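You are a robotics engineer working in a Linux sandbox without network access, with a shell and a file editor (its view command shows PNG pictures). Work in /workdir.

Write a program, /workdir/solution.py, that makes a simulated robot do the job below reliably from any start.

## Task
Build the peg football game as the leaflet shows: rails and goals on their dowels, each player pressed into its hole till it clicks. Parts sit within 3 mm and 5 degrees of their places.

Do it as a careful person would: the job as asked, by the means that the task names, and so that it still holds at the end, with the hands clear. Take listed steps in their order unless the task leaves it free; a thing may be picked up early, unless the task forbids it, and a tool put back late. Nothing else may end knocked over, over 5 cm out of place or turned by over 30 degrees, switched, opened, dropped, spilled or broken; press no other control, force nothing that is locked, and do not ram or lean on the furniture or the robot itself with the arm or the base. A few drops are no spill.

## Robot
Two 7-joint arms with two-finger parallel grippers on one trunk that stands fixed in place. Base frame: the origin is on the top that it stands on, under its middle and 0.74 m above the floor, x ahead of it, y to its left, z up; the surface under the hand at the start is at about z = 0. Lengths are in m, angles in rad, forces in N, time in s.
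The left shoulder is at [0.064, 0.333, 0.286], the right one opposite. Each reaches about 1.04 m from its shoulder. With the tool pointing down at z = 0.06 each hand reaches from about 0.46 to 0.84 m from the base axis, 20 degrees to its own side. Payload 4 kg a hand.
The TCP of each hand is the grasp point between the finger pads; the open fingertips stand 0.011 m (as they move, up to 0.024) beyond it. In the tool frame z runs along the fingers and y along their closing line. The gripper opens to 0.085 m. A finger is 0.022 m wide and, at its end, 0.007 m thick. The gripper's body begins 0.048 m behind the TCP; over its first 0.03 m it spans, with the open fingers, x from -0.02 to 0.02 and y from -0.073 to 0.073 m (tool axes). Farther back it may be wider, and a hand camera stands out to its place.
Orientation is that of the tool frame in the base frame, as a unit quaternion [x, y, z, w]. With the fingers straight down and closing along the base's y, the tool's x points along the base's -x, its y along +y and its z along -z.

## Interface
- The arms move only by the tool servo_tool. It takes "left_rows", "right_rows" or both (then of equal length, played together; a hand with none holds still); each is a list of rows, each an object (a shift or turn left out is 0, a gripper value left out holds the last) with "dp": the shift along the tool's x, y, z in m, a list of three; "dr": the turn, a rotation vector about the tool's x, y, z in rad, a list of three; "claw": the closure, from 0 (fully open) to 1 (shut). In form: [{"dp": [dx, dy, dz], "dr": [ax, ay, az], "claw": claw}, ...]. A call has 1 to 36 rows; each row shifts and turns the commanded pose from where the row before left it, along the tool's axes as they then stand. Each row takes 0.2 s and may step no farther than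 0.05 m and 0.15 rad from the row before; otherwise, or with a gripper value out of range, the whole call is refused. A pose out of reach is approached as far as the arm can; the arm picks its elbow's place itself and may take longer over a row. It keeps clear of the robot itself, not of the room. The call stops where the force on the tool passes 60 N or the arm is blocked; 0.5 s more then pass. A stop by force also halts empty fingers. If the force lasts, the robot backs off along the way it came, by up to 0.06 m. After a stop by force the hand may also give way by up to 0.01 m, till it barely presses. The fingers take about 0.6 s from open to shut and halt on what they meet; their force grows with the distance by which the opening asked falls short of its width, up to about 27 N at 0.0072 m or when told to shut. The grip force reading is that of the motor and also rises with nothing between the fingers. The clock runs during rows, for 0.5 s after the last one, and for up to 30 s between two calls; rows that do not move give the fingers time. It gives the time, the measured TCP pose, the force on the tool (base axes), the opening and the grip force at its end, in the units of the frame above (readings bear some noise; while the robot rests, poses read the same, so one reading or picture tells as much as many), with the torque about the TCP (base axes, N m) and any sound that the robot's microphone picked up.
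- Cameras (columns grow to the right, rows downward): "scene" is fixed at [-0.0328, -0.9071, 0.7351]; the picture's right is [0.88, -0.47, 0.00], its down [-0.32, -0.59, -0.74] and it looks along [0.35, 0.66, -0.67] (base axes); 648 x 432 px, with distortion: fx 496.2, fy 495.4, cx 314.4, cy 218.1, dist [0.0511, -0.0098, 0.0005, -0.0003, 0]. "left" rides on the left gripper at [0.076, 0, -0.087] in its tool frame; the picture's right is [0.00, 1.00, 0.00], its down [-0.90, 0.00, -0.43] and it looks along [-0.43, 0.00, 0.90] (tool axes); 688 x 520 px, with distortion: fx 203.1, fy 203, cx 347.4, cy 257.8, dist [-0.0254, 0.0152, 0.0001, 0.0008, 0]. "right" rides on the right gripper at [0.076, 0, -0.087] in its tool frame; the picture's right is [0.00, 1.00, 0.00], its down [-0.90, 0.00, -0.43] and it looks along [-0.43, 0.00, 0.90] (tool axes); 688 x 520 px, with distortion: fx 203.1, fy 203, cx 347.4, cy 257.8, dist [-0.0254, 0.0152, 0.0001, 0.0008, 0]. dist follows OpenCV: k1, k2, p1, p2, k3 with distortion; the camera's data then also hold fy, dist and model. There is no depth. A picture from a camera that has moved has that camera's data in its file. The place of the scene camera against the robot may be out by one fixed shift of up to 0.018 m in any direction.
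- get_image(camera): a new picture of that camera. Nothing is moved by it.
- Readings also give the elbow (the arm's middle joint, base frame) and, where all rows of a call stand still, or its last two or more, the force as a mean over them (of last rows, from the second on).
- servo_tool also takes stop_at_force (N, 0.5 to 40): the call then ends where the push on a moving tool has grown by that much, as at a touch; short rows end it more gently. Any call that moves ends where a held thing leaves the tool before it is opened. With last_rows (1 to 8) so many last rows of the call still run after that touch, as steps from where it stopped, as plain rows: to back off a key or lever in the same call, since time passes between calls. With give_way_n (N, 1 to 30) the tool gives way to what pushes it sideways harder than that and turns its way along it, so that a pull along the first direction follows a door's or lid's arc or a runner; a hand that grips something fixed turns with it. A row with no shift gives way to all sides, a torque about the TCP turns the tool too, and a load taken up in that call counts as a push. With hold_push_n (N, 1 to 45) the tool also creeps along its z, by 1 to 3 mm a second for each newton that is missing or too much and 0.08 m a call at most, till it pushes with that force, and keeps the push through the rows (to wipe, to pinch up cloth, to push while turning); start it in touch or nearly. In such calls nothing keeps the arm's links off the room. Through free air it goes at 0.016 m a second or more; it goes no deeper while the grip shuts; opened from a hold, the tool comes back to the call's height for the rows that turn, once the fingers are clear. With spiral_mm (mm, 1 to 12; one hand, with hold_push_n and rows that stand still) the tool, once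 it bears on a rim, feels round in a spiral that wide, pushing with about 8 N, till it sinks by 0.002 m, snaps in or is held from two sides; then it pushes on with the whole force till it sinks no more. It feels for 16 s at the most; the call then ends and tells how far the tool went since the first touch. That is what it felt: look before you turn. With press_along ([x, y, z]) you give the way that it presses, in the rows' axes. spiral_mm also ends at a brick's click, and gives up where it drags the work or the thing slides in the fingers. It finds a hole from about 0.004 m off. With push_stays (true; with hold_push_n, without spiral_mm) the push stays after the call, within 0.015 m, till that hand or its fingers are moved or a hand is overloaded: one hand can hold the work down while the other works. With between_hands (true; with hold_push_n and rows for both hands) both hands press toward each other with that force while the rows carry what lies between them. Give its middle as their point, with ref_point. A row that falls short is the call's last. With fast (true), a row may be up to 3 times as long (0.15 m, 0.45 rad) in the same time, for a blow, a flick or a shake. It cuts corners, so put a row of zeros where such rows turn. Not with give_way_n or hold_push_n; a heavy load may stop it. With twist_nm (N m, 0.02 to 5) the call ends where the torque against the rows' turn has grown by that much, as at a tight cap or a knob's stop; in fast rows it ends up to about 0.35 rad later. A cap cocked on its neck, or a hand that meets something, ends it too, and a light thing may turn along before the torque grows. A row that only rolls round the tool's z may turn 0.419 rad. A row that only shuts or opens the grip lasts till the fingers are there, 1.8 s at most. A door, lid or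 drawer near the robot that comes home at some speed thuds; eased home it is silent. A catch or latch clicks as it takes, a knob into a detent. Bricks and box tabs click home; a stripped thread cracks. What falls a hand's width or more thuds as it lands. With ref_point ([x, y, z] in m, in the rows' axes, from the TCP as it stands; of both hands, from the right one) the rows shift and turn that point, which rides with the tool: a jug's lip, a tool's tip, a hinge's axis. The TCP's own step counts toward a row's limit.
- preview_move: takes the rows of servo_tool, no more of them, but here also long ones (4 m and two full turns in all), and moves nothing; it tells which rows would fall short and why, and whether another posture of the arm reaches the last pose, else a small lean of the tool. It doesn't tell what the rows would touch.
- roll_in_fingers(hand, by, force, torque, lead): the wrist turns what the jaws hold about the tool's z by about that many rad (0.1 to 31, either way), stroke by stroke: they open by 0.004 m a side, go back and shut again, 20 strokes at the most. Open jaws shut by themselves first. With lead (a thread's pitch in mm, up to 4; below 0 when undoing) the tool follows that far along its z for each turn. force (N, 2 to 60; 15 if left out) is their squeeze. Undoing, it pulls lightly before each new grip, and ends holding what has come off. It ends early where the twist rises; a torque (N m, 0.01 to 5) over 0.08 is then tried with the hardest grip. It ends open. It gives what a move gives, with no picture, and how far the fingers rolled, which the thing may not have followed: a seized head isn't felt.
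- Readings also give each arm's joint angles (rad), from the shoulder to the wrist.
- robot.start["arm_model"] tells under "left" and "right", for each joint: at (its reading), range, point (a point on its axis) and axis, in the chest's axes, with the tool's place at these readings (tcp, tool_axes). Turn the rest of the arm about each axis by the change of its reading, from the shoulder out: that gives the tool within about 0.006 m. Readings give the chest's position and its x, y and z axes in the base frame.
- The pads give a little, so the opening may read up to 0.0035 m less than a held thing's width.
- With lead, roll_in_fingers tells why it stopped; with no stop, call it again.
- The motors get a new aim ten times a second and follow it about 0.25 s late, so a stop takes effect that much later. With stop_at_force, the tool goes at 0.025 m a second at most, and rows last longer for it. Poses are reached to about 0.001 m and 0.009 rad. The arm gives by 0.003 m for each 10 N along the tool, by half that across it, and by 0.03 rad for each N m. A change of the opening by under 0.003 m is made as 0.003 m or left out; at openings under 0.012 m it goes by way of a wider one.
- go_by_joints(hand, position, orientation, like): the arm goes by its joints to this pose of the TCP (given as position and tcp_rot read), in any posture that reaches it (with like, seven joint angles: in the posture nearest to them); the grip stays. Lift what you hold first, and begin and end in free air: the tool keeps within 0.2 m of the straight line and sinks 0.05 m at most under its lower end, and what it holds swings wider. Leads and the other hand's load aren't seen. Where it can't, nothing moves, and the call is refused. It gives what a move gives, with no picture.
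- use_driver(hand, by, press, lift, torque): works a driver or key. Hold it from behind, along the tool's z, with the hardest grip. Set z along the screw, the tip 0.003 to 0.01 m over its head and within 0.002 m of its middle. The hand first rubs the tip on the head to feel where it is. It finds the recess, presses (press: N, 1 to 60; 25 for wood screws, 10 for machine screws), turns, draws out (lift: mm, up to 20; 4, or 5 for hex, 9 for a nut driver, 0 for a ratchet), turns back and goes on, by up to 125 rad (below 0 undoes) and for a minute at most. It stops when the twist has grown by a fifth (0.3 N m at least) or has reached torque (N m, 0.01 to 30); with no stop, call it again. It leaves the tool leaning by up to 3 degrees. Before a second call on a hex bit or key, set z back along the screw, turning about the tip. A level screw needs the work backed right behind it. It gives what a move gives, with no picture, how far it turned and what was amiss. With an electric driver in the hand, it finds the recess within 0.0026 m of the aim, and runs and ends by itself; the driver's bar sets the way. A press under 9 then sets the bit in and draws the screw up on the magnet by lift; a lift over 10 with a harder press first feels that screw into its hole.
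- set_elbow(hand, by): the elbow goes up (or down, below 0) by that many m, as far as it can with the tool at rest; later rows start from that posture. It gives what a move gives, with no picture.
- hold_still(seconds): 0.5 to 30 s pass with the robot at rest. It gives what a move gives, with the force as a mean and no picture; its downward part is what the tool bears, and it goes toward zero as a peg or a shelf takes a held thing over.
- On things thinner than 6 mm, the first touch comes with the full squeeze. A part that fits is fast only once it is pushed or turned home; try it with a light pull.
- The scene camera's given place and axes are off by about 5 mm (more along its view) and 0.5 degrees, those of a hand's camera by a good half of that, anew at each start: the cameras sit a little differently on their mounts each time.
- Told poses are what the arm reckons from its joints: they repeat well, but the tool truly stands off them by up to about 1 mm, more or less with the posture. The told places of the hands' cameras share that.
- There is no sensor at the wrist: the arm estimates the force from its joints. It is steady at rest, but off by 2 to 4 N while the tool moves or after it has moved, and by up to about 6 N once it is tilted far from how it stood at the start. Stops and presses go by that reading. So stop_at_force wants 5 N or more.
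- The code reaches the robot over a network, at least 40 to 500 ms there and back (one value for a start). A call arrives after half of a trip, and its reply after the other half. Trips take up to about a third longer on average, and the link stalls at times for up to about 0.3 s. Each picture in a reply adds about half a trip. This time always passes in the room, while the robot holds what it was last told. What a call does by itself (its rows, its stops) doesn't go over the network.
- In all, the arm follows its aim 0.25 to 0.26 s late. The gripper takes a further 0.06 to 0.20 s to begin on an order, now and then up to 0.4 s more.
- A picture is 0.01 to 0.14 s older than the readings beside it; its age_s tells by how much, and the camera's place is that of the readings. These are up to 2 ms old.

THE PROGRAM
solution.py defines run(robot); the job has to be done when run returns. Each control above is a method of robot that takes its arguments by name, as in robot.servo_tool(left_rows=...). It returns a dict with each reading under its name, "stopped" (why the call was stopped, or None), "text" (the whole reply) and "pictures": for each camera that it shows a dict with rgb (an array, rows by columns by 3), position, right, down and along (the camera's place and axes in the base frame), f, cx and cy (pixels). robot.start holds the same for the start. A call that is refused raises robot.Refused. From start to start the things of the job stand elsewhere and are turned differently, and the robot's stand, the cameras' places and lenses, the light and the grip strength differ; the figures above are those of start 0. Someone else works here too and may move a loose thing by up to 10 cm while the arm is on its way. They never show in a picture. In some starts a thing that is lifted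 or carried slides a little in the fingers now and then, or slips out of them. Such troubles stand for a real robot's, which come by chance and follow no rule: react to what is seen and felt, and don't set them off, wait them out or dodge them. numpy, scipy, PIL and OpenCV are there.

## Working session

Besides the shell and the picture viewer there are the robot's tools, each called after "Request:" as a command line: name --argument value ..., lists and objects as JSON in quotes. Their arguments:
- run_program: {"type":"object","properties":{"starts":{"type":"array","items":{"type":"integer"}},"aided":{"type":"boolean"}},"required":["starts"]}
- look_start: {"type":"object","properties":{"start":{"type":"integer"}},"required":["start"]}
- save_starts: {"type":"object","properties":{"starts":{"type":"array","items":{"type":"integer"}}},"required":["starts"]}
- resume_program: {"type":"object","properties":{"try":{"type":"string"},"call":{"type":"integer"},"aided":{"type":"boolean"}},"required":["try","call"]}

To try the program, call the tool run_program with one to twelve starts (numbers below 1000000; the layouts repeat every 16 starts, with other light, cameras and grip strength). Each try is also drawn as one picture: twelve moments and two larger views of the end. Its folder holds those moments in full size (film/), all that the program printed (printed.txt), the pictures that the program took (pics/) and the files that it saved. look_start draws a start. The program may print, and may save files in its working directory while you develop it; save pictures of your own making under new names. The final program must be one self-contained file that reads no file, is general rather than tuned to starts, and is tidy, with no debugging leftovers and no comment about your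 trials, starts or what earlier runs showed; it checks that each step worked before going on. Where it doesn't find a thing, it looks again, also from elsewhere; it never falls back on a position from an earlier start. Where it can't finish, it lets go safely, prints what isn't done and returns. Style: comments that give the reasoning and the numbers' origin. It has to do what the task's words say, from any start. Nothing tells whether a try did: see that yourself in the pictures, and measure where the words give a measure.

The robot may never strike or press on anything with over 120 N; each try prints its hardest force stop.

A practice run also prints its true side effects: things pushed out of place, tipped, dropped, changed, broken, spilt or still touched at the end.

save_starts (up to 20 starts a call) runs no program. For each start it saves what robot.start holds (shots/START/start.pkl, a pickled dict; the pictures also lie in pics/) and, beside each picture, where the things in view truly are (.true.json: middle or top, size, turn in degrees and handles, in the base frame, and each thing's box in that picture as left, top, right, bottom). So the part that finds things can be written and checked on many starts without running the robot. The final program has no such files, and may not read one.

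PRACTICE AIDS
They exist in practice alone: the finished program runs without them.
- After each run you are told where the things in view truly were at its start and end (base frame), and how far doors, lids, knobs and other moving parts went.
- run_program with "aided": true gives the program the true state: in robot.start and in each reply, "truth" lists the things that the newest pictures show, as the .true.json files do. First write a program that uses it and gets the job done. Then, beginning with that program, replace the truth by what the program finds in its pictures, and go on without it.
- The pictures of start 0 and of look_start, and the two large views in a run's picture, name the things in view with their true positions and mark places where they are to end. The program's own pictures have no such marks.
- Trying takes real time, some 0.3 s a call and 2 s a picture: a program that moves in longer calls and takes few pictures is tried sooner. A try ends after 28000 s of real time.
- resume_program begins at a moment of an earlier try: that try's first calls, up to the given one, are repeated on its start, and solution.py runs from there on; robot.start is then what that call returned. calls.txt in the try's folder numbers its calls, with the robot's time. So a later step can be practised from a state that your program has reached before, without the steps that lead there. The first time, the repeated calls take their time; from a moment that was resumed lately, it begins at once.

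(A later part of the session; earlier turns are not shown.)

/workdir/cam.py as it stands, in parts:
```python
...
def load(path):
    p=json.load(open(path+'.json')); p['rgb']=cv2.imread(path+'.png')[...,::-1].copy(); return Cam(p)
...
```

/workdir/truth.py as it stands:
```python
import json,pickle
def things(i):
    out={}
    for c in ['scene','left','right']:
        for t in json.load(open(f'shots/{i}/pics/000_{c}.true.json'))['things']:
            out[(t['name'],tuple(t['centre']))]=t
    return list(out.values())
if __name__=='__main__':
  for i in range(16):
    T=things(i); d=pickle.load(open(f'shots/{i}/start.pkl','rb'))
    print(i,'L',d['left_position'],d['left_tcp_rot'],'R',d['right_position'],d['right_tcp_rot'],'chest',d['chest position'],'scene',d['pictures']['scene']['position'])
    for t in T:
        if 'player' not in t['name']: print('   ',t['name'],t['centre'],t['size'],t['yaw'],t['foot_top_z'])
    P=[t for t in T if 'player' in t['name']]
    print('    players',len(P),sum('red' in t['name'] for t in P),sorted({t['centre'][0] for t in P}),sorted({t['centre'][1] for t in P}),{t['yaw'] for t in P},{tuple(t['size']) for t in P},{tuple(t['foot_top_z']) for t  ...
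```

View /workdir/start0/pics/000_scene.png

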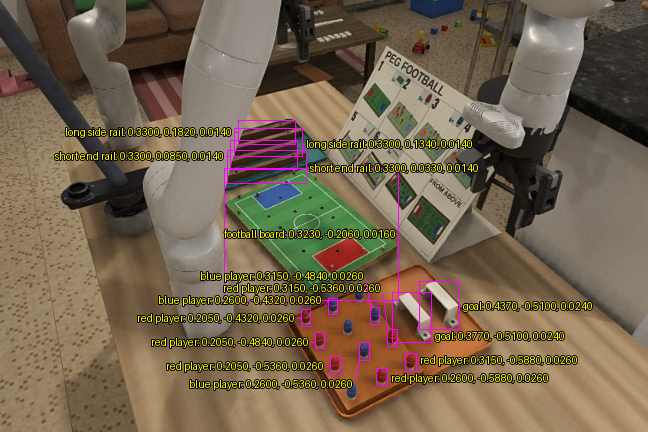

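```bash
cd /workdir && python3 truth.py | head -150; ls shots/0/pics; python3 -c "
import json
print(json.dumps(json.load(open('shots/0/pics/000_scene.true.json')))[:3000])"
```

```text
0 L [0.3721, -0.0556, 0.3401] [0.001, 1.0, 0.0, 0.0] R [0.4756, -0.5367, 0.2624] [0.001, 1.0, 0.0, 0.0] chest [0.0001, 0.0001, 0.2858] scene [-0.0328 -0.9071  0.7351]
    football board [0.323, -0.206, 0.016] [0.33, 0.22, 0.032] 98.0 [0.0, 0.032]
    long side rail [0.33, 0.182, 0.014] [0.301, 0.014, 0.02] 0.0 [0.004, 0.024]
    short end rail [0.33, 0.085, 0.014] [0.22, 0.014, 0.02] 0.0 [0.004, 0.024]
    goal [0.377, -0.51, 0.024] [0.022, 0.092, 0.04] 0.0 [0.004, 0.044]
    long side rail [0.33, 0.134, 0.014] [0.301, 0.014, 0.02] 0.0 [0.004, 0.024]
    short end rail [0.33, 0.033, 0.014] [0.22, 0.014, 0.02] 0.0 [0.004, 0.024]
    goal [0.437, -0.51, 0.024] [0.022, 0.092, 0.04] 0.0 [0.004, 0.044]
    players 9 6 [0.205, 0.26, 0.315] [-0.588, -0.536, -0.484, -0.432] {-90.0} {(0.015, 0.015, 0.043)} {(0.005, 0.047)}
1 L [0.3735, -0.0486, 0.2572] [0.0, 1.0, 0.0, 0.0] R [0.4431, -0.4813, 0.2518] [-0.002, 1.0, 0.0, -0.002] chest [-0.0, 0.0, 0.2859] scene [ 0.0632 -0.8953  0.7789]
    football board [0.316, -0.202, 0.016] [0.33, 0.22, 0.032] -97.0 [0.0, 0.032]
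    long side rail [0.33, 0.182, 0.014] [0.301, 0.014, 0.02] 0.0 [0.004, 0.024]
    short end rail [0.33, 0.085, 0.014] [0.22, 0.014, 0.02] 0.0 [0.004, 0.024]
    goal [0.377, -0.51, 0.024] [0.022, 0.092, 0.04] 0.0 [0.004, 0.044]
    long side rail [0.33, 0.134, 0.014] [0.301, 0.014, 0.02] 0.0 [0.004, 0.024]
    short end rail [0.33, 0.033, 0.014] [0.22, 0.014, 0.02] 0.0 [0.004, 0.024]
    goal [0.437, -0.51, 0.024] [0.022, 0.092, 0.04] 0.0 [0.004, 0.044]
    players 9 6 [0.205, 0.26, 0.315] [-0.588, -0.536, -0.484, -0.432] {-90.0} {(0.015, 0.015, 0.043)} {(0.005, 0.047)}
2 L [0.3718, -0.057, 0.3392] [0.001, 1.0, 0.0, 0.0] R [0.4756, -0.5311, 0.2997] [0.001, 1.0, 0.0, 0.0] chest [-0.0001, -0.0001, 0.2858] scene [ 0.0177 -0.8652  0.7932]
    football board [0.304, -0.194, 0.016] [0.33, 0.22, 0.032] -89.0 [0.0, 0.032]
    long side rail [0.312, 0.176, 0.014] [0.301, 0.014, 0.02] -2.0 [0.004, 0.024]
    short end rail [0.309, 0.08, 0.014] [0.22, 0.014, 0.02] -2.0 [0.004, 0.024]
    goal [0.375, -0.513, 0.024] [0.022, 0.092, 0.04] -1.0 [0.004, 0.044]
    long side rail [0.31, 0.128, 0.014] [0.301, 0.014, 0.02] -2.0 [0.004, 0.024]
    short end rail [0.307, 0.027, 0.014] [0.22, 0.014, 0.02] -2.0 [0.004, 0.024]
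    goal [0.435, -0.513, 0.024] [0.022, 0.092, 0.04] -1.0 [0.004, 0.044]
    players 9 6 [0.202, 0.203, 0.256, 0.257, 0.258, 0.311, 0.312, 0.313] [-0.59, -0.589, -0.538, -0.537, -0.486, -0.485, -0.433] {-91.0} {(0.015, 0.015, 0.043)} {(0.005, 0.047)}
3 L [0.5372, -0.0836, 0.3095] [0.0, 1.0, 0.0, 0.0] R [0.3882, -0.4926, 0.3033] [0.0, 1.0, 0.001, 0.0] chest [-0.0, -0.0001, 0.2857] scene [-0.1169  0.2821  0.8593]
    football board [0.283, -0.214, 0.016] [0.33, 0.22, 0.032] -87.0 [0.0, 0.032]
    long side rail [0.31, 0.174, 0.014] [0.301, 0.014, 0.02] 3.0 [0.004, 0.024]
    short end rail [0.295, 0.058, 0.014] [0.22, 0.014, 0.02] 2.0 [0.004, 0.024]
    goal [0.377, -0.51, 0.024] [0.022, 0.092, 0.04] 0.0 [0.004, 0.044]
    long side rail [0.312, 0.126, 0.014] [0.301, 0.014, 0.02] 3.0 [0.004, 0.024]
    short end rail [0.317, 0.025, 0.014] [0.22, 0.014, 0.02] 3.0 [0.004, 0.024]
    goal [0.437, -0.51, 0.024] [0.022, 0.092, 0.04] 0.0 [0.004, 0.044]
    players 9 6 [0.205, 0.26, 0.315] [-0.588, -0.536, -0.484, -0.432] {-90.0} {(0.015, 0.015, 0.043)} {(0.005, 0.047)}
4 L [0.451, -0.0897, 0.3045] [0.0, 1.0, 0.0, 0.0] R [0.4728, -0.4928, 0.2558] [0.0, 1.0, 0.0, 0.0] chest [0.0001, 0.0001, 0.2858] scene [-0.3077 -0.9277  1.0958]
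    football board [0.339, -0.199, 0.016] [0.33, 0.22, 0.032] -87.0 [0.0, 0.032]
    long side rail [0.33, 0.182, 0.014] [0.301, 0.014, 0.02] 0.0 [0.004, 0.024]
    short end rail [0.33, 0.085, 0.014] [0.22, 0.014, 0.02] 0.0 [0.004, 0.024]
    goal [0.377, -0.51, 0.024] [0.022, 0.092, 0.04] 0.0 [0.004, 0.044]
    long side rail [0.33, 0.134, 0.014] [0.301, 0.014, 0.02] 0.0 [0.004, 0.024]
    short end rail [0.33, 0.033, 0.014] [0.22, 0.014, 0.02] 0.0 [0.004, 0.024]
    goal [0.437, -0.51, 0.024] [0.022, 0.092, 0.04] 0.0 [0.004, 0.044]
    players 9 6 [0.205, 0.26, 0.315] [-0.588, -0.536, -0.484, -0.432] {-90.0} {(0.015, 0.015, 0.043)} {(0.005, 0.047)}
5 L [0.5431, -0.0149, 0.3227] [0.0, 1.0, 0.0, 0.0] R [0.4531, -0.6062, 0.252] [0.0, 1.0, 0.0, 0.0] chest [-0.0001, 0.0001, 0.2857] scene [-0.0263  0.3911  0.8248]
    football board [0.295, -0.162, 0.016] [0.33, 0.22, 0.032] -176.0 [0.0, 0.032]
    long side rail [0.325, 0.18, 0.014] [0.301, 0.014, 0.02] -2.0 [0.004, 0.024]
    short end rail [0.322, 0.083, 0.014] [0.22, 0.014, 0.02] -2.0 [0.004, 0.024]
    goal [0.377, -0.497, 0.024] [0.022, 0.092, 0.04] -1.0 [0.004, 0.044]
    long side rail [0.323, 0.132, 0.014] [0.301, 0.014, 0.02] -2.0 [0.004, 0.024]
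    short end rail [0.32, 0.031, 0.014] [0.22, 0.014, 0.02] -2.0 [0.004, 0.024]
    goal [0.437, -0.497, 0.024] [0.022, 0.092, 0.04] -1.0 [0.004, 0.044]
    players 9 6 [0.205, 0.206, 0.259, 0.26, 0.261, 0.314, 0.315] [-0.574, -0.522, -0.521, -0.47, -0.469, -0.418, -0.417] {-91.0} {(0.015, 0.015, 0.043)} {(0.005, 0.047)}
6 L [0.3741, -0.0417, 0.3307] [0.0, 1.0, -0.001, 0.001] R [0.395, -0.5812, 0.353] [0.0, 1.0, 0.0, 0.0] chest [0.0001, 0.0001, 0.2859] scene [-0.1474 -0.9825  1.0964]
    football board [0.326, -0.203, 0.016] [0.33, 0.22, 0.032] -89.0 [0.0, 0.032]
    long side rail [0.297, 0.184, 0.014] [0.301, 0.014, 0.02] 4.0 [0.004, 0.024]
    short end rail [0.304, 0.088, 0.014] [0.22, 0.014, 0.02] 4.0 [0.004, 0.024]
    goal [0.376, -0.504, 0.024] [0.022, 0.092, 0.04] -2.0 [0.004, 0.044]
    long side rail [0.301, 0.137, 0.014] [0.301, 0.014, 0.02] 4.0 [0.004, 0.024]
    short end rail [0.308, 0.036, 0.014] [0.22, 0.014, 0.02] 4.0 [0.004, 0.024]
    goal [0.436, -0.507, 0.024] [0.022, 0.092, 0.04] -2.0 [0.004, 0.044]
    players 9 6 [0.203, 0.205, 0.207, 0.256, 0.258, 0.262, 0.311, 0.313, 0.315] [-0.58, -0.578, -0.528, -0.526, -0.524, -0.476, -0.472, -0.422, -0.42] {-92.0} {(0.015, 0.015, 0.043)} {(0.005, 0.047)}
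7 L [0.5409, -0.0513, 0.281] [0.001, 1.0, 0.0, 0.0] R [0.4196, -0.4661, 0.3329] [0.001, 1.0, 0.0, 0.0] chest [0.0001, -0.0002, 0.2858] scene [-0.0023 -0.7421  0.883 ]
    football board [0.287, -0.199, 0.016] [0.33, 0.22, 0.032] 77.0 [0.0, 0.032]
    long side rail [0.33, 0.182, 0.014] [0.301, 0.014, 0.02] 0.0 [0.004, 0.024]
    short end rail [0.33, 0.085, 0.014] [0.22, 0.014, 0.02] 0.0 [0.004, 0.024]
    goal [0.377, -0.51, 0.024] [0.022, 0.092, 0.04] 0.0 [0.004, 0.044]
    long side rail [0.33, 0.134, 0.014] [0.301, 0.014, 0.02] 0.0 [0.004, 0.024]
    short end rail [0.33, 0.033, 0.014] [0.22, 0.014, 0.02] 0.0 [0.004, 0.024]
    goal [0.437, -0.51, 0.024] [0.022, 0.092, 0.04] 0.0 [0.004, 0.044]
    players 9 6 [0.205, 0.26, 0.315] [-0.588, -0.536, -0.484, -0.432] {-90.0} {(0.015, 0.015, 0.043)} {(0.005, 0.047)}
8 L [0.3755, -0.0308, 0.2675] [0.0, 1.0, 0.0, 0.001] R [0.4284, -0.5533, 0.252] [0.0, 1.0, 0.0, 0.0] chest [0.0, -0.0002, 0.2858] scene [ 0.0357 -0.8511  0.8157]
    football board [0.297, -0.198, 0.016] [0.33, 0.22, 0.032] -85.0 [0.0, 0.032]
    long side rail [0.324, 0.179, 0.014] [0.301, 0.014, 0.02] 1.0 [0.004, 0.024]
    short end rail [0.326, 0.082, 0.014] [0.22, 0.014, 0.02] 1.0 [0.004, 0.024]
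    goal [0.377, -0.51, 0.024] [0.022, 0.092, 0.04] 0.0 [0.004, 0.044]
    long side rail [0.325, 0.131, 0.014] [0.301, 0.014, 0.02] 1.0 [0.004, 0.024]
    short end rail [0.327, 0.03, 0.014] [0.22, 0.014, 0.02] 1.0 [0.004, 0.024]
    goal [0.437, -0.51, 0.024] [0.022, 0.092, 0.04] 0.0 [0.004, 0.044]
    players 9 6 [0.205, 0.26, 0.315] [-0.588, -0.536, -0.484, -0.432] {-90.0} {(0.015, 0.015, 0.043)} {(0.005, 0.047)}
9 L [0.5375, -0.0759, 0.2926] [0.003, 1.0, -0.001, -0.001] R [0.4326, -0.5709, 0.2838] [0.0, 1.0, 0.0, 0.001] chest [-0.0001, 0.0001, 0.2857] scene [ 0.06   -0.9575  0.6708]
    football board [0.282, -0.153, 0.016] [0.33, 0.22, 0.032] 172.0 [0.0, 0.032]
    long side rail [0.33, 0.182, 0.014] [0.301, 0.014, 0.02] 0.0 [0.004, 0.024]
    short end rail [0.372, 0.085, 0.014] [0.22, 0.014, 0.02] -1.0 [0.004, 0.024]
    goal [0.377, -0.51, 0.024] [0.022, 0.092, 0.04] 0.0 [0.004, 0.044]
    long side rail [0.33, 0.134, 0.014] [0.301, 0.014, 0.02] 0.0 [0.004, 0.024]
    short end rail [0.33, 0.033, 0.014] [0.22, 0.014, 0.02] 0.0 [0.004, 0.024]
    goal [0.437, -0.51, 0.024] [0.022, 0.092, 0.04] 0.0 [0.004, 0.044]
    players 9 6 [0.205, 0.26, 0.315] [-0.588, -0.536, -0.484, -0.432] {-90.0} {(0.015, 0.015, 0.043)} {(0.005, 0.047)}
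10 L [0.4328, 0.1548, 0.3533] [0.001, 1.0, 0.0, 0.0] R [0.4669, -0.2782, 0.2719] [0.001, 1.0, 0.0, 0.0] chest [-0.0, 0.0, 0.286] scene [-0.0963 -0.3713  0.8986]
    football board [0.256, 0.038, 0.016] [0.33, 0.22, 0.032] -2.0 [0.0, 0.032]
    long side rail [0.305, 0.47, 0.014] [0.301, 0.014, 0.02] -4.0 [0.004, 0.024]
    short end rail [0.298, 0.373, 0.014] [0.22, 0.014, 0.02] -4.0 [0.004, 0.024]
    goal [0.377, -0.21, 0.024] [0.022, 0.092, 0.04] 0.0 [0.004, 0.044]
    long side rail [0.301, 0.422, 0.014] [0.301, 0.014, 0.02] -4.0 [0.004, 0.024]
    short end rail [0.294, 0.321, 0.014] [0.22, 0.014, 0.02] -4.0 [0.004, 0.024]
    goal [0.437, -0.21, 0.024] [0.022, 0.092, 0.04] 0.0 [0.004, 0.044]
    players 9 6 [0.205, 0.26, 0.315] [-0.288, -0.236, -0.184, -0.132] {-90.0} {(0.015, 0.015, 0.043)} {(0.005, 0.047)}
11 L [0.4223, 0.1818, 0.3013] [0.0, 1.0, 0.0, 0.0] R [0.477, -0.2607, 0.2989] [0.001, 1.0, 0.0, 0.001] chest [0.0, -0.0001, 0.2856] scene [-0.2808  1.0491  1.4536]
    football board [0.261, 0.076, 0.016] [0.33, 0.22, 0.032] -179.0 [0.0, 0.032]
    long side rail [0.296, 0.488, 0.014] [0.301, 0.014, 0.02] 0.0 [0.004, 0.024]
    short end rail [0.296, 0.392, 0.014] [0.22, 0.014, 0.02] 0.0 [0.004, 0.024]
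    goal [0.377, -0.21, 0.024] [0.022, 0.092, 0.04] 0.0 [0.004, 0.044]
    long side rail [0.296, 0.44, 0.014] [0.301, 0.014, 0.02] 0.0 [0.004, 0.024]
    short end rail [0.296, 0.339, 0.014] [0.22, 0.014, 0.02] 0.0 [0.004, 0.024]
    goal [0.437, -0.21, 0.024] [0.022, 0.092, 0.04] 0.0 [0.004, 0.044]
    players 9 6 [0.205, 0.26, 0.315] [-0.288, -0.236, -0.184, -0.132] {-90.0} {(0.015, 0.015, 0.043)} {(0.005, 0.047)}
12 L [0.5359, -0.0897, 0.2608] [0.001, 1.0, -0.001, 0.0] R [0.4442, -0.4698, 0.2946] [0.0, 1.0, -0.001, 0.0] chest [0.0, 0.0001, 0.2858] scene [-0.1254  0.2743  0.8745]
    football board [0.333, -0.191, 0.016] [0.33, 0.22, 0.032] -85.0 [0.0, 0.032]
    long side rail [0.33, 0.182, 0.014] [0.301, 0.014, 0.02] 0.0 [0.004, 0.024]
    short end rail [0.33, 0.085, 0.014] [0.22, 0.014, 0.02] 0.0 [0.004, 0.024]
    goal [0.377, -0.51, 0.024] [0.022, 0.092, 0.04] 0.0 [0.004, 0.044]
    long side rail [0.33, 0.134, 0.014] [0.301, 0.014, 0.02] 0.0 [0.004, 0.024]
    short end rail [0.33, 0.033, 0.014] [0.22, 0.014, 0.02] 0.0 [0.004, 0.024]
    goal [0.437, -0.51, 0.024] [0.022, 0.092, 0.04] 0.0 [0.004, 0.044]
    players 9 6 [0.205, 0.26, 0.315] [-0.588, -0.536, -0.484, -0.432] {-90.0} {(0.015, 0.015, 0.043)} {(0.005, 0.047)}
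13 L [0.5385, -0.0706, 0.3099] [0.001, 1.0, 0.0, 0.0] R [0.3864, -0.4904, 0.3412] [0.001, 1.0, 0.0, 0.0] chest [0.0, 0.0, 0.2858] scene [-0.0074 -0.9181  0.693 ]
    football board [0.287, -0.194, 0.016] [0.33, 0.22, 0.032] -92.0 [0.0, 0.032]
    long side rail [0.33, 0.182, 0.014] [0.301, 0.014, 0.02] 0.0 [0.004, 0.024]
    short end rail [0.33, 0.085, 0.014] [0.22, 0.014, 0.02] 0.0 [0.004, 0.024]
    goal [0.377, -0.502, 0.024] [0.022, 0.092, 0.04] 1.0 [0.004, 0.044]
    long side rail [0.33, 0.134, 0.014] [0.301, 0.014, 0.02] 0.0 [0.004, 0.024]
    short end rail [0.33, 0.033, 0.014] [0.22, 0.014, 0.02] 0.0 [0.004, 0.024]
    goal [0.437, -0.501, 0.024] [0.022, 0.092, 0.04] 1.0 [0.004, 0.044]
    players 9 6 [0.203, 0.204, 0.205, 0.258, 0.26, 0.262, 0.314, 0.315, 0.317] [-0.583, -0.581, -0.532, -0.531, -0.529, -0.48, -0.477, -0.428, -0.427] {-89.0} {(0.015, 0.015, 0.043)} {(0.005, 0.047)}
14 L [0.3718, -0.054, 0.2439] [0.0, 1.0, 0.0, 0.0] R [0.3996, -0.455, 0.2869] [0.001, 1.0, 0.0, 0.0] chest [-0.0, -0.0, 0.2859] scene [-0.4104 -1.413   1.1575]
    football board [0.313, -0.191, 0.016] [0.33, 0.22, 0.032] -89.0 [0.0, 0.032]
    long side rail [0.326, 0.179, 0.014] [0.301, 0.014, 0.02] 0.0 [0.004, 0.024]
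    short end rail [0.326, 0.082, 0.014] [0.22, 0.014, 0.02] 0.0 [0.004, 0.024]
    goal [0.377, -0.51, 0.024] [0.022, 0.092, 0.04] 0.0 [0.004, 0.044]
    long side rail [0.326, 0.131, 0.014] [0.301, 0.014, 0.02] 0.0 [0.004, 0.024]
    short end rail [0.325, 0.03, 0.014] [0.22, 0.014, 0.02] 0.0 [0.004, 0.024]
    goal [0.437, -0.51, 0.024] [0.022, 0.092, 0.04] 0.0 [0.004, 0.044]
    players 9 6 [0.205, 0.26, 0.315] [-0.588, -0.536, -0.484, -0.432] {-90.0} {(0.015, 0.015, 0.043)} {(0.005, 0.047)}
15 L [0.3763, -0.0127, 0.2666] [0.0, 1.0, 0.0, 0.0] R [0.4717, -0.5308, 0.3453] [0.0, 1.0, 0.0, 0.0] chest [0.0002, 0.0, 0.2857] scene [-0.246  -0.9517  1.0995]
    football board [0.288, -0.208, 0.016] [0.33, 0.22, 0.032] -83.0 [0.0, 0.032]
    long side rail [0.318, 0.18, 0.014] [0.301, 0.014, 0.02] 0.0 [0.004, 0.024]
    short end rail [0.318, 0.084, 0.014] [0.22, 0.014, 0.02] 0.0 [0.004, 0.024]
    goal [0.377, -0.51, 0.024] [0.022, 0.092, 0.04] 0.0 [0.004, 0.044]
    long side rail [0.318, 0.132, 0.014] [0.301, 0.014, 0.02] 0.0 [0.004, 0.024]
    short end rail [0.318, 0.031, 0.014] [0.22, 0.014, 0.02] 0.0 [0.004, 0.024]
    goal [0.437, -0.51, 0.024] [0.022, 0.092, 0.04] 0.0 [0.004, 0.044]
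    players 9 6 [0.205, 0.26, 0.315] [-0.588, -0.536, -0.484, -0.432] {-90.0} {(0.015, 0.015, 0.043)} {(0.005, 0.047)}
000_left.json
000_left.png
000_left.true.json
000_right.json
000_right.png
000_right.true.json
000_scene.json
000_scene.png
000_scene.true.json
{"time_s": 0.0, "things": [{"name": "football board", "centre": [0.323, -0.206, 0.016], "size": [0.33, 0.22, 0.032], "yaw": 98.0, "tilt": 0, "foot_top_z": [0.0, 0.032], "box": [224, 168, 398, 300]}, {"name": "long side rail", "centre": [0.33, 0.182, 0.014], "size": [0.301, 0.014, 0.02], "yaw": 0.0, "tilt": 0, "foot_top_z": [0.004, 0.024], "box": [238, 120, 295, 144]}, {"name": "short end rail", "centre": [0.33, 0.085, 0.014], "size": [0.22, 0.014, 0.02], "yaw": 0.0, "tilt": 0, "foot_top_z": [0.004, 0.024], "box": [230, 140, 297, 169]}, {"name": "goal", "centre": [0.377, -0.51, 0.024], "size": [0.022, 0.092, 0.04], "yaw": 0.0, "tilt": 0, "foot_top_z": [0.004, 0.044], "box": [392, 292, 431, 342]}, {"name": "long side rail", "centre": [0.33, 0.134, 0.014], "size": [0.301, 0.014, 0.02], "yaw": 0.0, "tilt": 0, "foot_top_z": [0.004, 0.024], "box": [234, 128, 302, 156]}, {"name": "short end rail", "centre": [0.33, 0.033, 0.014], "size": [0.22, 0.014, 0.02], "yaw": 0.0, "tilt": 0, "foot_top_z": [0.004, 0.024], "box": [227, 150, 306, 183]}, {"name": "goal", "centre": [0.437, -0.51, 0.024], "size": [0.022, 0.092, 0.04], "yaw": 0.0, "tilt": 0, "foot_top_z": [0.004, 0.044], "box": [419, 281, 459, 329]}, {"name": "red player", "centre": [0.315, -0.588, 0.026], "size": [0.015, 0.015, 0.043], "yaw": -90.0, "tilt": 0, "foot_top_z": [0.005, 0.047], "box": [405, 353, 416, 371]}, {"name": "red player", "centre": [0.26, -0.588, 0.026], "size": [0.015, 0.015, 0.043], "yaw": -90.0, "tilt": 0, "foot_top_z": [0.005, 0.047], "box": [376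, 368, 387, 385]}, {"name": "red player", "centre": [0.205, -0.536, 0.026], "size": [0.015, 0.015, 0.043], "yaw": -90.0, "tilt": 0, "foot_top_z": [0.005, 0.047], "box": [330, 356, 340, 374]}, {"name": "red player", "centre": [0.315, -0.536, 0.026], "size": [0.015, 0.015, 0.043], "yaw": -90.0, "tilt": 0, "foot_top_z": [0.005, 0.047], "box": [387, 329, 397, 346]}, {"name": "red player", "centre": [0.205, -0.432, 0.026], "size": [0.015, 0.015, 0.043], "yaw": -90.0, "tilt": 0, "foot_top_z": [0.005, 0.047], "box": [301, 309, 310, 326]}, {"name": "red player", "centre": [0.205, -0.484, 0.026], "size": [0.015, 0.015, 0.043], "yaw": -90.0, "tilt": 0, "foot_top_z": [0.005, 0.047], "box": [315, 332, 324, 348]}, {"name": "blue player", "centre": [0.26, -0.432, 0.026], "size": [0.015, 0.015, 0.043], "yaw": -90.0, "tilt": 0, "foot_top_z": [0.005, 0.047], "box": [328, 298, 337, 314]}, {"name": "blue player", "centre": [0.26, -0.536, 0.026], "size": [0.015, 0.015, 0.043], "yaw": -90.0, "tilt": 0, "foot_top_z": [0.005, 0.047], "box": [359, 342, 369, 360]}, {"name": "blue player", "centre": [0.315, -0.484, 0.026], "size": [0.015, 0.015, 0.043], "yaw": -90.0, "tilt": 0, "foot_top_z": [0.005, 0.047], "box": [370, 307, 379, 324]}]}
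```

```bash
cd /workdir && python3 -c "
import pickle,numpy as np,cv2
r=pickle.load(open('shots/0/start.pkl','rb'))
print(r.keys())
for h in r['arm_model']:
    print(h,r['arm_model'][h])
ims=[cv2.resize(cv2.imread(f'shots/{i}/pics/000_scene.png'),(432,288),interpolation=cv2.INTER_AREA) for i in (3,5,6,9,10,11,12,14,4)]
cv2.imwrite('v/a.png',np.vstack([np.hstack(ims[k:k+3]) for k in (0,3,6)]))
"; cat runs/006_start0/printed.txt | tail -50 | cut -c1-220; ls runs/006_start0; head -20 runs/006_start0/calls.txt
```

```text
dict_keys(['stopped', 'text', 'time_s', 'left_position', 'left_tcp_rot', 'left_contact_force', 'left_ft_torque', 'left_finger_gap', 'left_grasp_force', 'left_joint angles', 'left_elbow', 'right_position', 'right_tcp_rot', 'right_contact_force', 'right_ft_torque', 'right_finger_gap', 'right_grasp_force', 'right_joint angles', 'right_elbow', 'chest position', 'chest axes', 'pictures', 'arm_model'])
left {'at': [0.95068, 0.44454, 0.10786, 1.17792, -0.04625, 1.52018, 2.29144], 'range': [[-3.05433, 3.05433], [-2.19911, 2.19911], [-3.05433, 3.05433], [0.03491, 2.53073], [-3.05433, 3.05433], [-2.04204, 2.04204], [-3.05433, 3.05433]], 'point': [[0.06, 0.33, -0.1283], [0.0644, 0.3331, 0.0], [0.1222, 0.2632, 0.19], [0.1699, 0.1854, 0.3796], [0.3024, 0.0247, 0.369], [0.372, -0.055, 0.3638], [0.372, -0.0552, 0.1963]], 'axis': [[0.0, 0.0, -1.0], [0.8138, 0.5812, 0.0], [0.25, -0.35, 0.9028], [0.7526, 0.6569, 0.0463], [0.6585, -0.751, -0.0495], [0.7519, 0.6593, 0.0002], [0.0009, -0.0007, -1.0]], 'slides': [False, False, False, False, False, False, False], 'tcp': [0.3722, -0.0553, 0.0543], 'tool_axes': [[-1.0, 0.0008, -0.0009], [0.0008, 1.0, -0.0007], [0.0009, -0.0007, -1.0]]}
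right {'at': [-0.03979, 0.44611, 0.64577, 1.50744, -0.27559, 1.28002, -2.42479], 'range': [[-3.05433, 3.05433], [-2.19911, 2.19911], [-3.05433, 3.05433], [0.03491, 2.53073], [-3.05433, 3.05433], [-2.04204, 2.04204], [-3.05433, 3.05433]], 'point': [[0.06, -0.33, -0.1283], [0.0598, -0.3354, 0.0], [0.1502, -0.3453, 0.1898], [0.2446, -0.344, 0.3779], [0.3987, -0.4703, 0.3165], [0.4753, -0.5369, 0.2861], [0.4755, -0.5366, 0.1187]], 'axis': [[0.0, 0.0, 1.0], [0.0397, 0.9992, 0.0], [-0.4312, 0.0171, -0.9021], [0.5742, 0.7764, -0.2597], [-0.7219, 0.6298, 0.2868], [0.6576, 0.7533, 0.001], [-0.0006, -0.0008, 1.0]], 'slides': [False, False, False, False, False, False, False], 'tcp': [0.4756, -0.5365, -0.0234], 'tool_axes': [[-1.0, 0.0009, -0.0006], [0.0009, 1.0, 0.0008], [0.0006, 0.0008, -1.0]]}
 p1 [ 388.8 -261.7   80.9] [1.7 0.5 2.9] F [-2.8 -1.  15. ] gap 0.0 16.6 {}
 p0 [ 387.6 -261.6   77.7] [ 0.5  0.6 -0.3] F [-2.3 -1.1  9.6] gap 0.0 17.0 {'heard': 'snap'}
 p-1 [ 387.5 -261.7   77.7] [ 0.4  0.5 -0.3] F [-2.5 -0.9 12.7] gap 0.0 16.8 {}
 p-2 [ 387.6 -262.    77.6] [ 0.5  0.2 -0.4] F [-4.2 -0.5 15.8] gap 0.0 17.1 {}
 p-3 [ 387.6 -261.6   77.6] [ 0.5  0.6 -0.4] F [-4.2 -2.  18.1] gap 0.0 17.2 {}
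 p-4 [ 387.7 -261.9   77.6] [ 0.6  0.3 -0.4] F [-5.2 -0.8 20.2] gap 0.0 17.3 {}
 p-6 [ 387.6 -261.9   77.5] [ 0.5  0.3 -0.5] F [-4.7 -1.3 22.8] gap 0.0 16.8 {}
 p-8 [ 387.6 -261.8   77.5] [ 0.5  0.4 -0.5] F [-5.7 -1.5 27.7] gap 0.0 17.5 {}
hover [ 381.3 -217.    62.1] [ 0.1  0.7 12.2] F [-0.5  0.6  0. ] gap 0.0148 26.7 {}
spiral [ 380.3 -217.7   48.2] [-0.9  0.  -1.7] F [0.4 1.  1.3] gap 0.0148 27.0 {'stopped': 'stopped in row 3 (right hand): it sank and bears again, or is held from two sides; the commanded pose is now the measured one', 
time_s: 201.4
left_position: [0.3489, 0.3002, 0.2989]
left_tcp_rot: [0.001, 1.0, 0.0, 0.0]
left_contact_force: [1.4, -0.5, 0.9]
left_mean force: [1.32, -0.51, 0.96]
left_ft_torque: [0.37, -0.07, -0.28]
left_finger_gap: 0.0851
left_grasp_force: 0.1
left_joint angles: [0.424, -0.031, 0.318, 1.916, 0.01, 1.253, 3.033]
left_elbow: [0.0519, 0.34, 0.7059]
right_position: [0.3803, -0.2177, 0.0482]
right_tcp_rot: [1.0, 0.001, 0.004, 0.0]
right_contact_force: [0.4, 1.0, 1.3]
right_mean force: [-1.24, 0.77, 7.71]
right_ft_torque: [-0.23, -0.09, -0.05]
right_finger_gap: 0.0148
right_grasp_force: 27.0
rig
 p10 [ 381.6 -218.    87.4] [ 0.4 -0.3  9.4] F [-0.6  1.1  1.2] gap 0.0 21.8 {}
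 p8 [ 381.6 -218.1   86.6] [ 0.4 -0.4  8.6] F [-0.7  1.   1.2] gap 0.0 22.2 {}
 p7 [ 381.4 -218.2   85.4] [ 0.2 -0.5  7.4] F [-0.4  0.9  1.4] gap 0.0 21.5 {}
 p6 [ 381.4 -218.2   84.4] [ 0.2 -0.5  6.4] F [-0.4  0.4  1.2] gap 0.0 22.1 {}
 p5 [ 381.3 -218.    83.3] [ 0.1 -0.3  5.3] F [-0.2  0.4  1.3] gap 0.0 21.8 {}
 p4 [ 381.4 -218.1   82.2] [ 0.2 -0.4  4.2] F [-0.1  0.4  1.2] gap 0.0 21.8 {}
 p3 [ 381.2 -218.1   81.1] [-0.  -0.4  3.1] F [-0.3  0.7  1. ] gap 0.0 22.0 {}
 p2 [ 381.3 -218.1   79.7] [ 0.1 -0.4  1.7] F [-0.3  0.8  1.1] gap 0.0 21.8 {}
 p1 [ 381.1 -218.3   78.7] [-0.1 -0.6  0.7] F [-0.2  0.8  0.9] gap 0.0 21.4 {}
 p0 [ 381.3 -218.2   77.7] [ 0.1 -0.5 -0.3] F [-0.1  1.1  1. ] gap 0.0 17.1 {}
 p-1 [ 381.4 -218.1   77.6] [ 0.2 -0.4 -0.4] F [-0.3  1.   3.1] gap 0.0 17.3 {}
 p-2 [ 381.4 -218.1   77.5] [ 0.2 -0.4 -0.5] F [-1.1  0.7  5.9] gap 0.0 16.3 {}
 p-3 [ 381.4 -218.1   77.5] [ 0.2 -0.4 -0.5] F [-1.6  0.5  8.6] gap 0.0 17.0 {}
 p-4 [ 381.4 -218.1   77.4] [ 0.2 -0.4 -0.6] F [-2.3  0.4 11.2] gap 0.0 17.0 {}
 p-6 [ 381.4 -218.1   77.4] [ 0.2 -0.4 -0.6] F [-2.7  0.1 13.7] gap 0.0 17.2 {}
 p-8 [ 381.4 -218.1   77.3] [ 0.2 -0.4 -0.7] F [-3.8 -0.2 18.6] gap 0.0 17.7 {}
hover [ 374.2 -177.9   61.2] [-0.2  0.2 12.1] F [-0.1 -1.2 -0.8] gap 0.0148 27.2 {}
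spiral [ 375.5 -178.1   53.2] [1.1 0.  4.1] F [-1.  -0.7  0.1] gap 0.0148 26.5 {'stopped': 'stopped in row 3 (right hand): it sank and bears again, or is held from two sides; the commanded pose is now the measured one', 
pull [ 375.5 -178.1   53.2] [ 0.  0. -2.] F [ 0.1 -0.2 -5.7] gap 0.0148 26.7 {}
pull [ 375.3 -178.    57.7] [-0.2  0.1  0.5] F [-1.7 -0.4 -1. ] gap 0.0148 26.6 {}
pull [ 375.2 -178.    58.8] [-0.3  0.1 -0.4] F [-1.2 -0.2 -1.6] gap 0.0148 27.4 {}
pull [ 375.7 -178.    61.4] [0.2 0.1 0.2] F [-1.  -0.1 -1.8] gap 0.0148 26.9 {}
calls.txt
film
film.png
log.pkl
pics
printed.txt
solution.py
1 2.5 s servo_tool
2 8.1 s servo_tool
3 9.8 s servo_tool
4 11.3 s servo_tool
5 12.3 s servo_tool
6 12.4 s get_image
7 14.0 s servo_tool
8 14.9 s servo_tool
9 17.4 s servo_tool
10 18.8 s servo_tool
11 19.6 s servo_tool
12 20.4 s servo_tool
13 20.4 s get_image
14 21.2 s servo_tool
15 22.4 s servo_tool
16 23.2 s servo_tool
17 23.9 s servo_tool
18 25.2 s servo_tool
19 26.0 s servo_tool
20 26.8 s servo_tool
```

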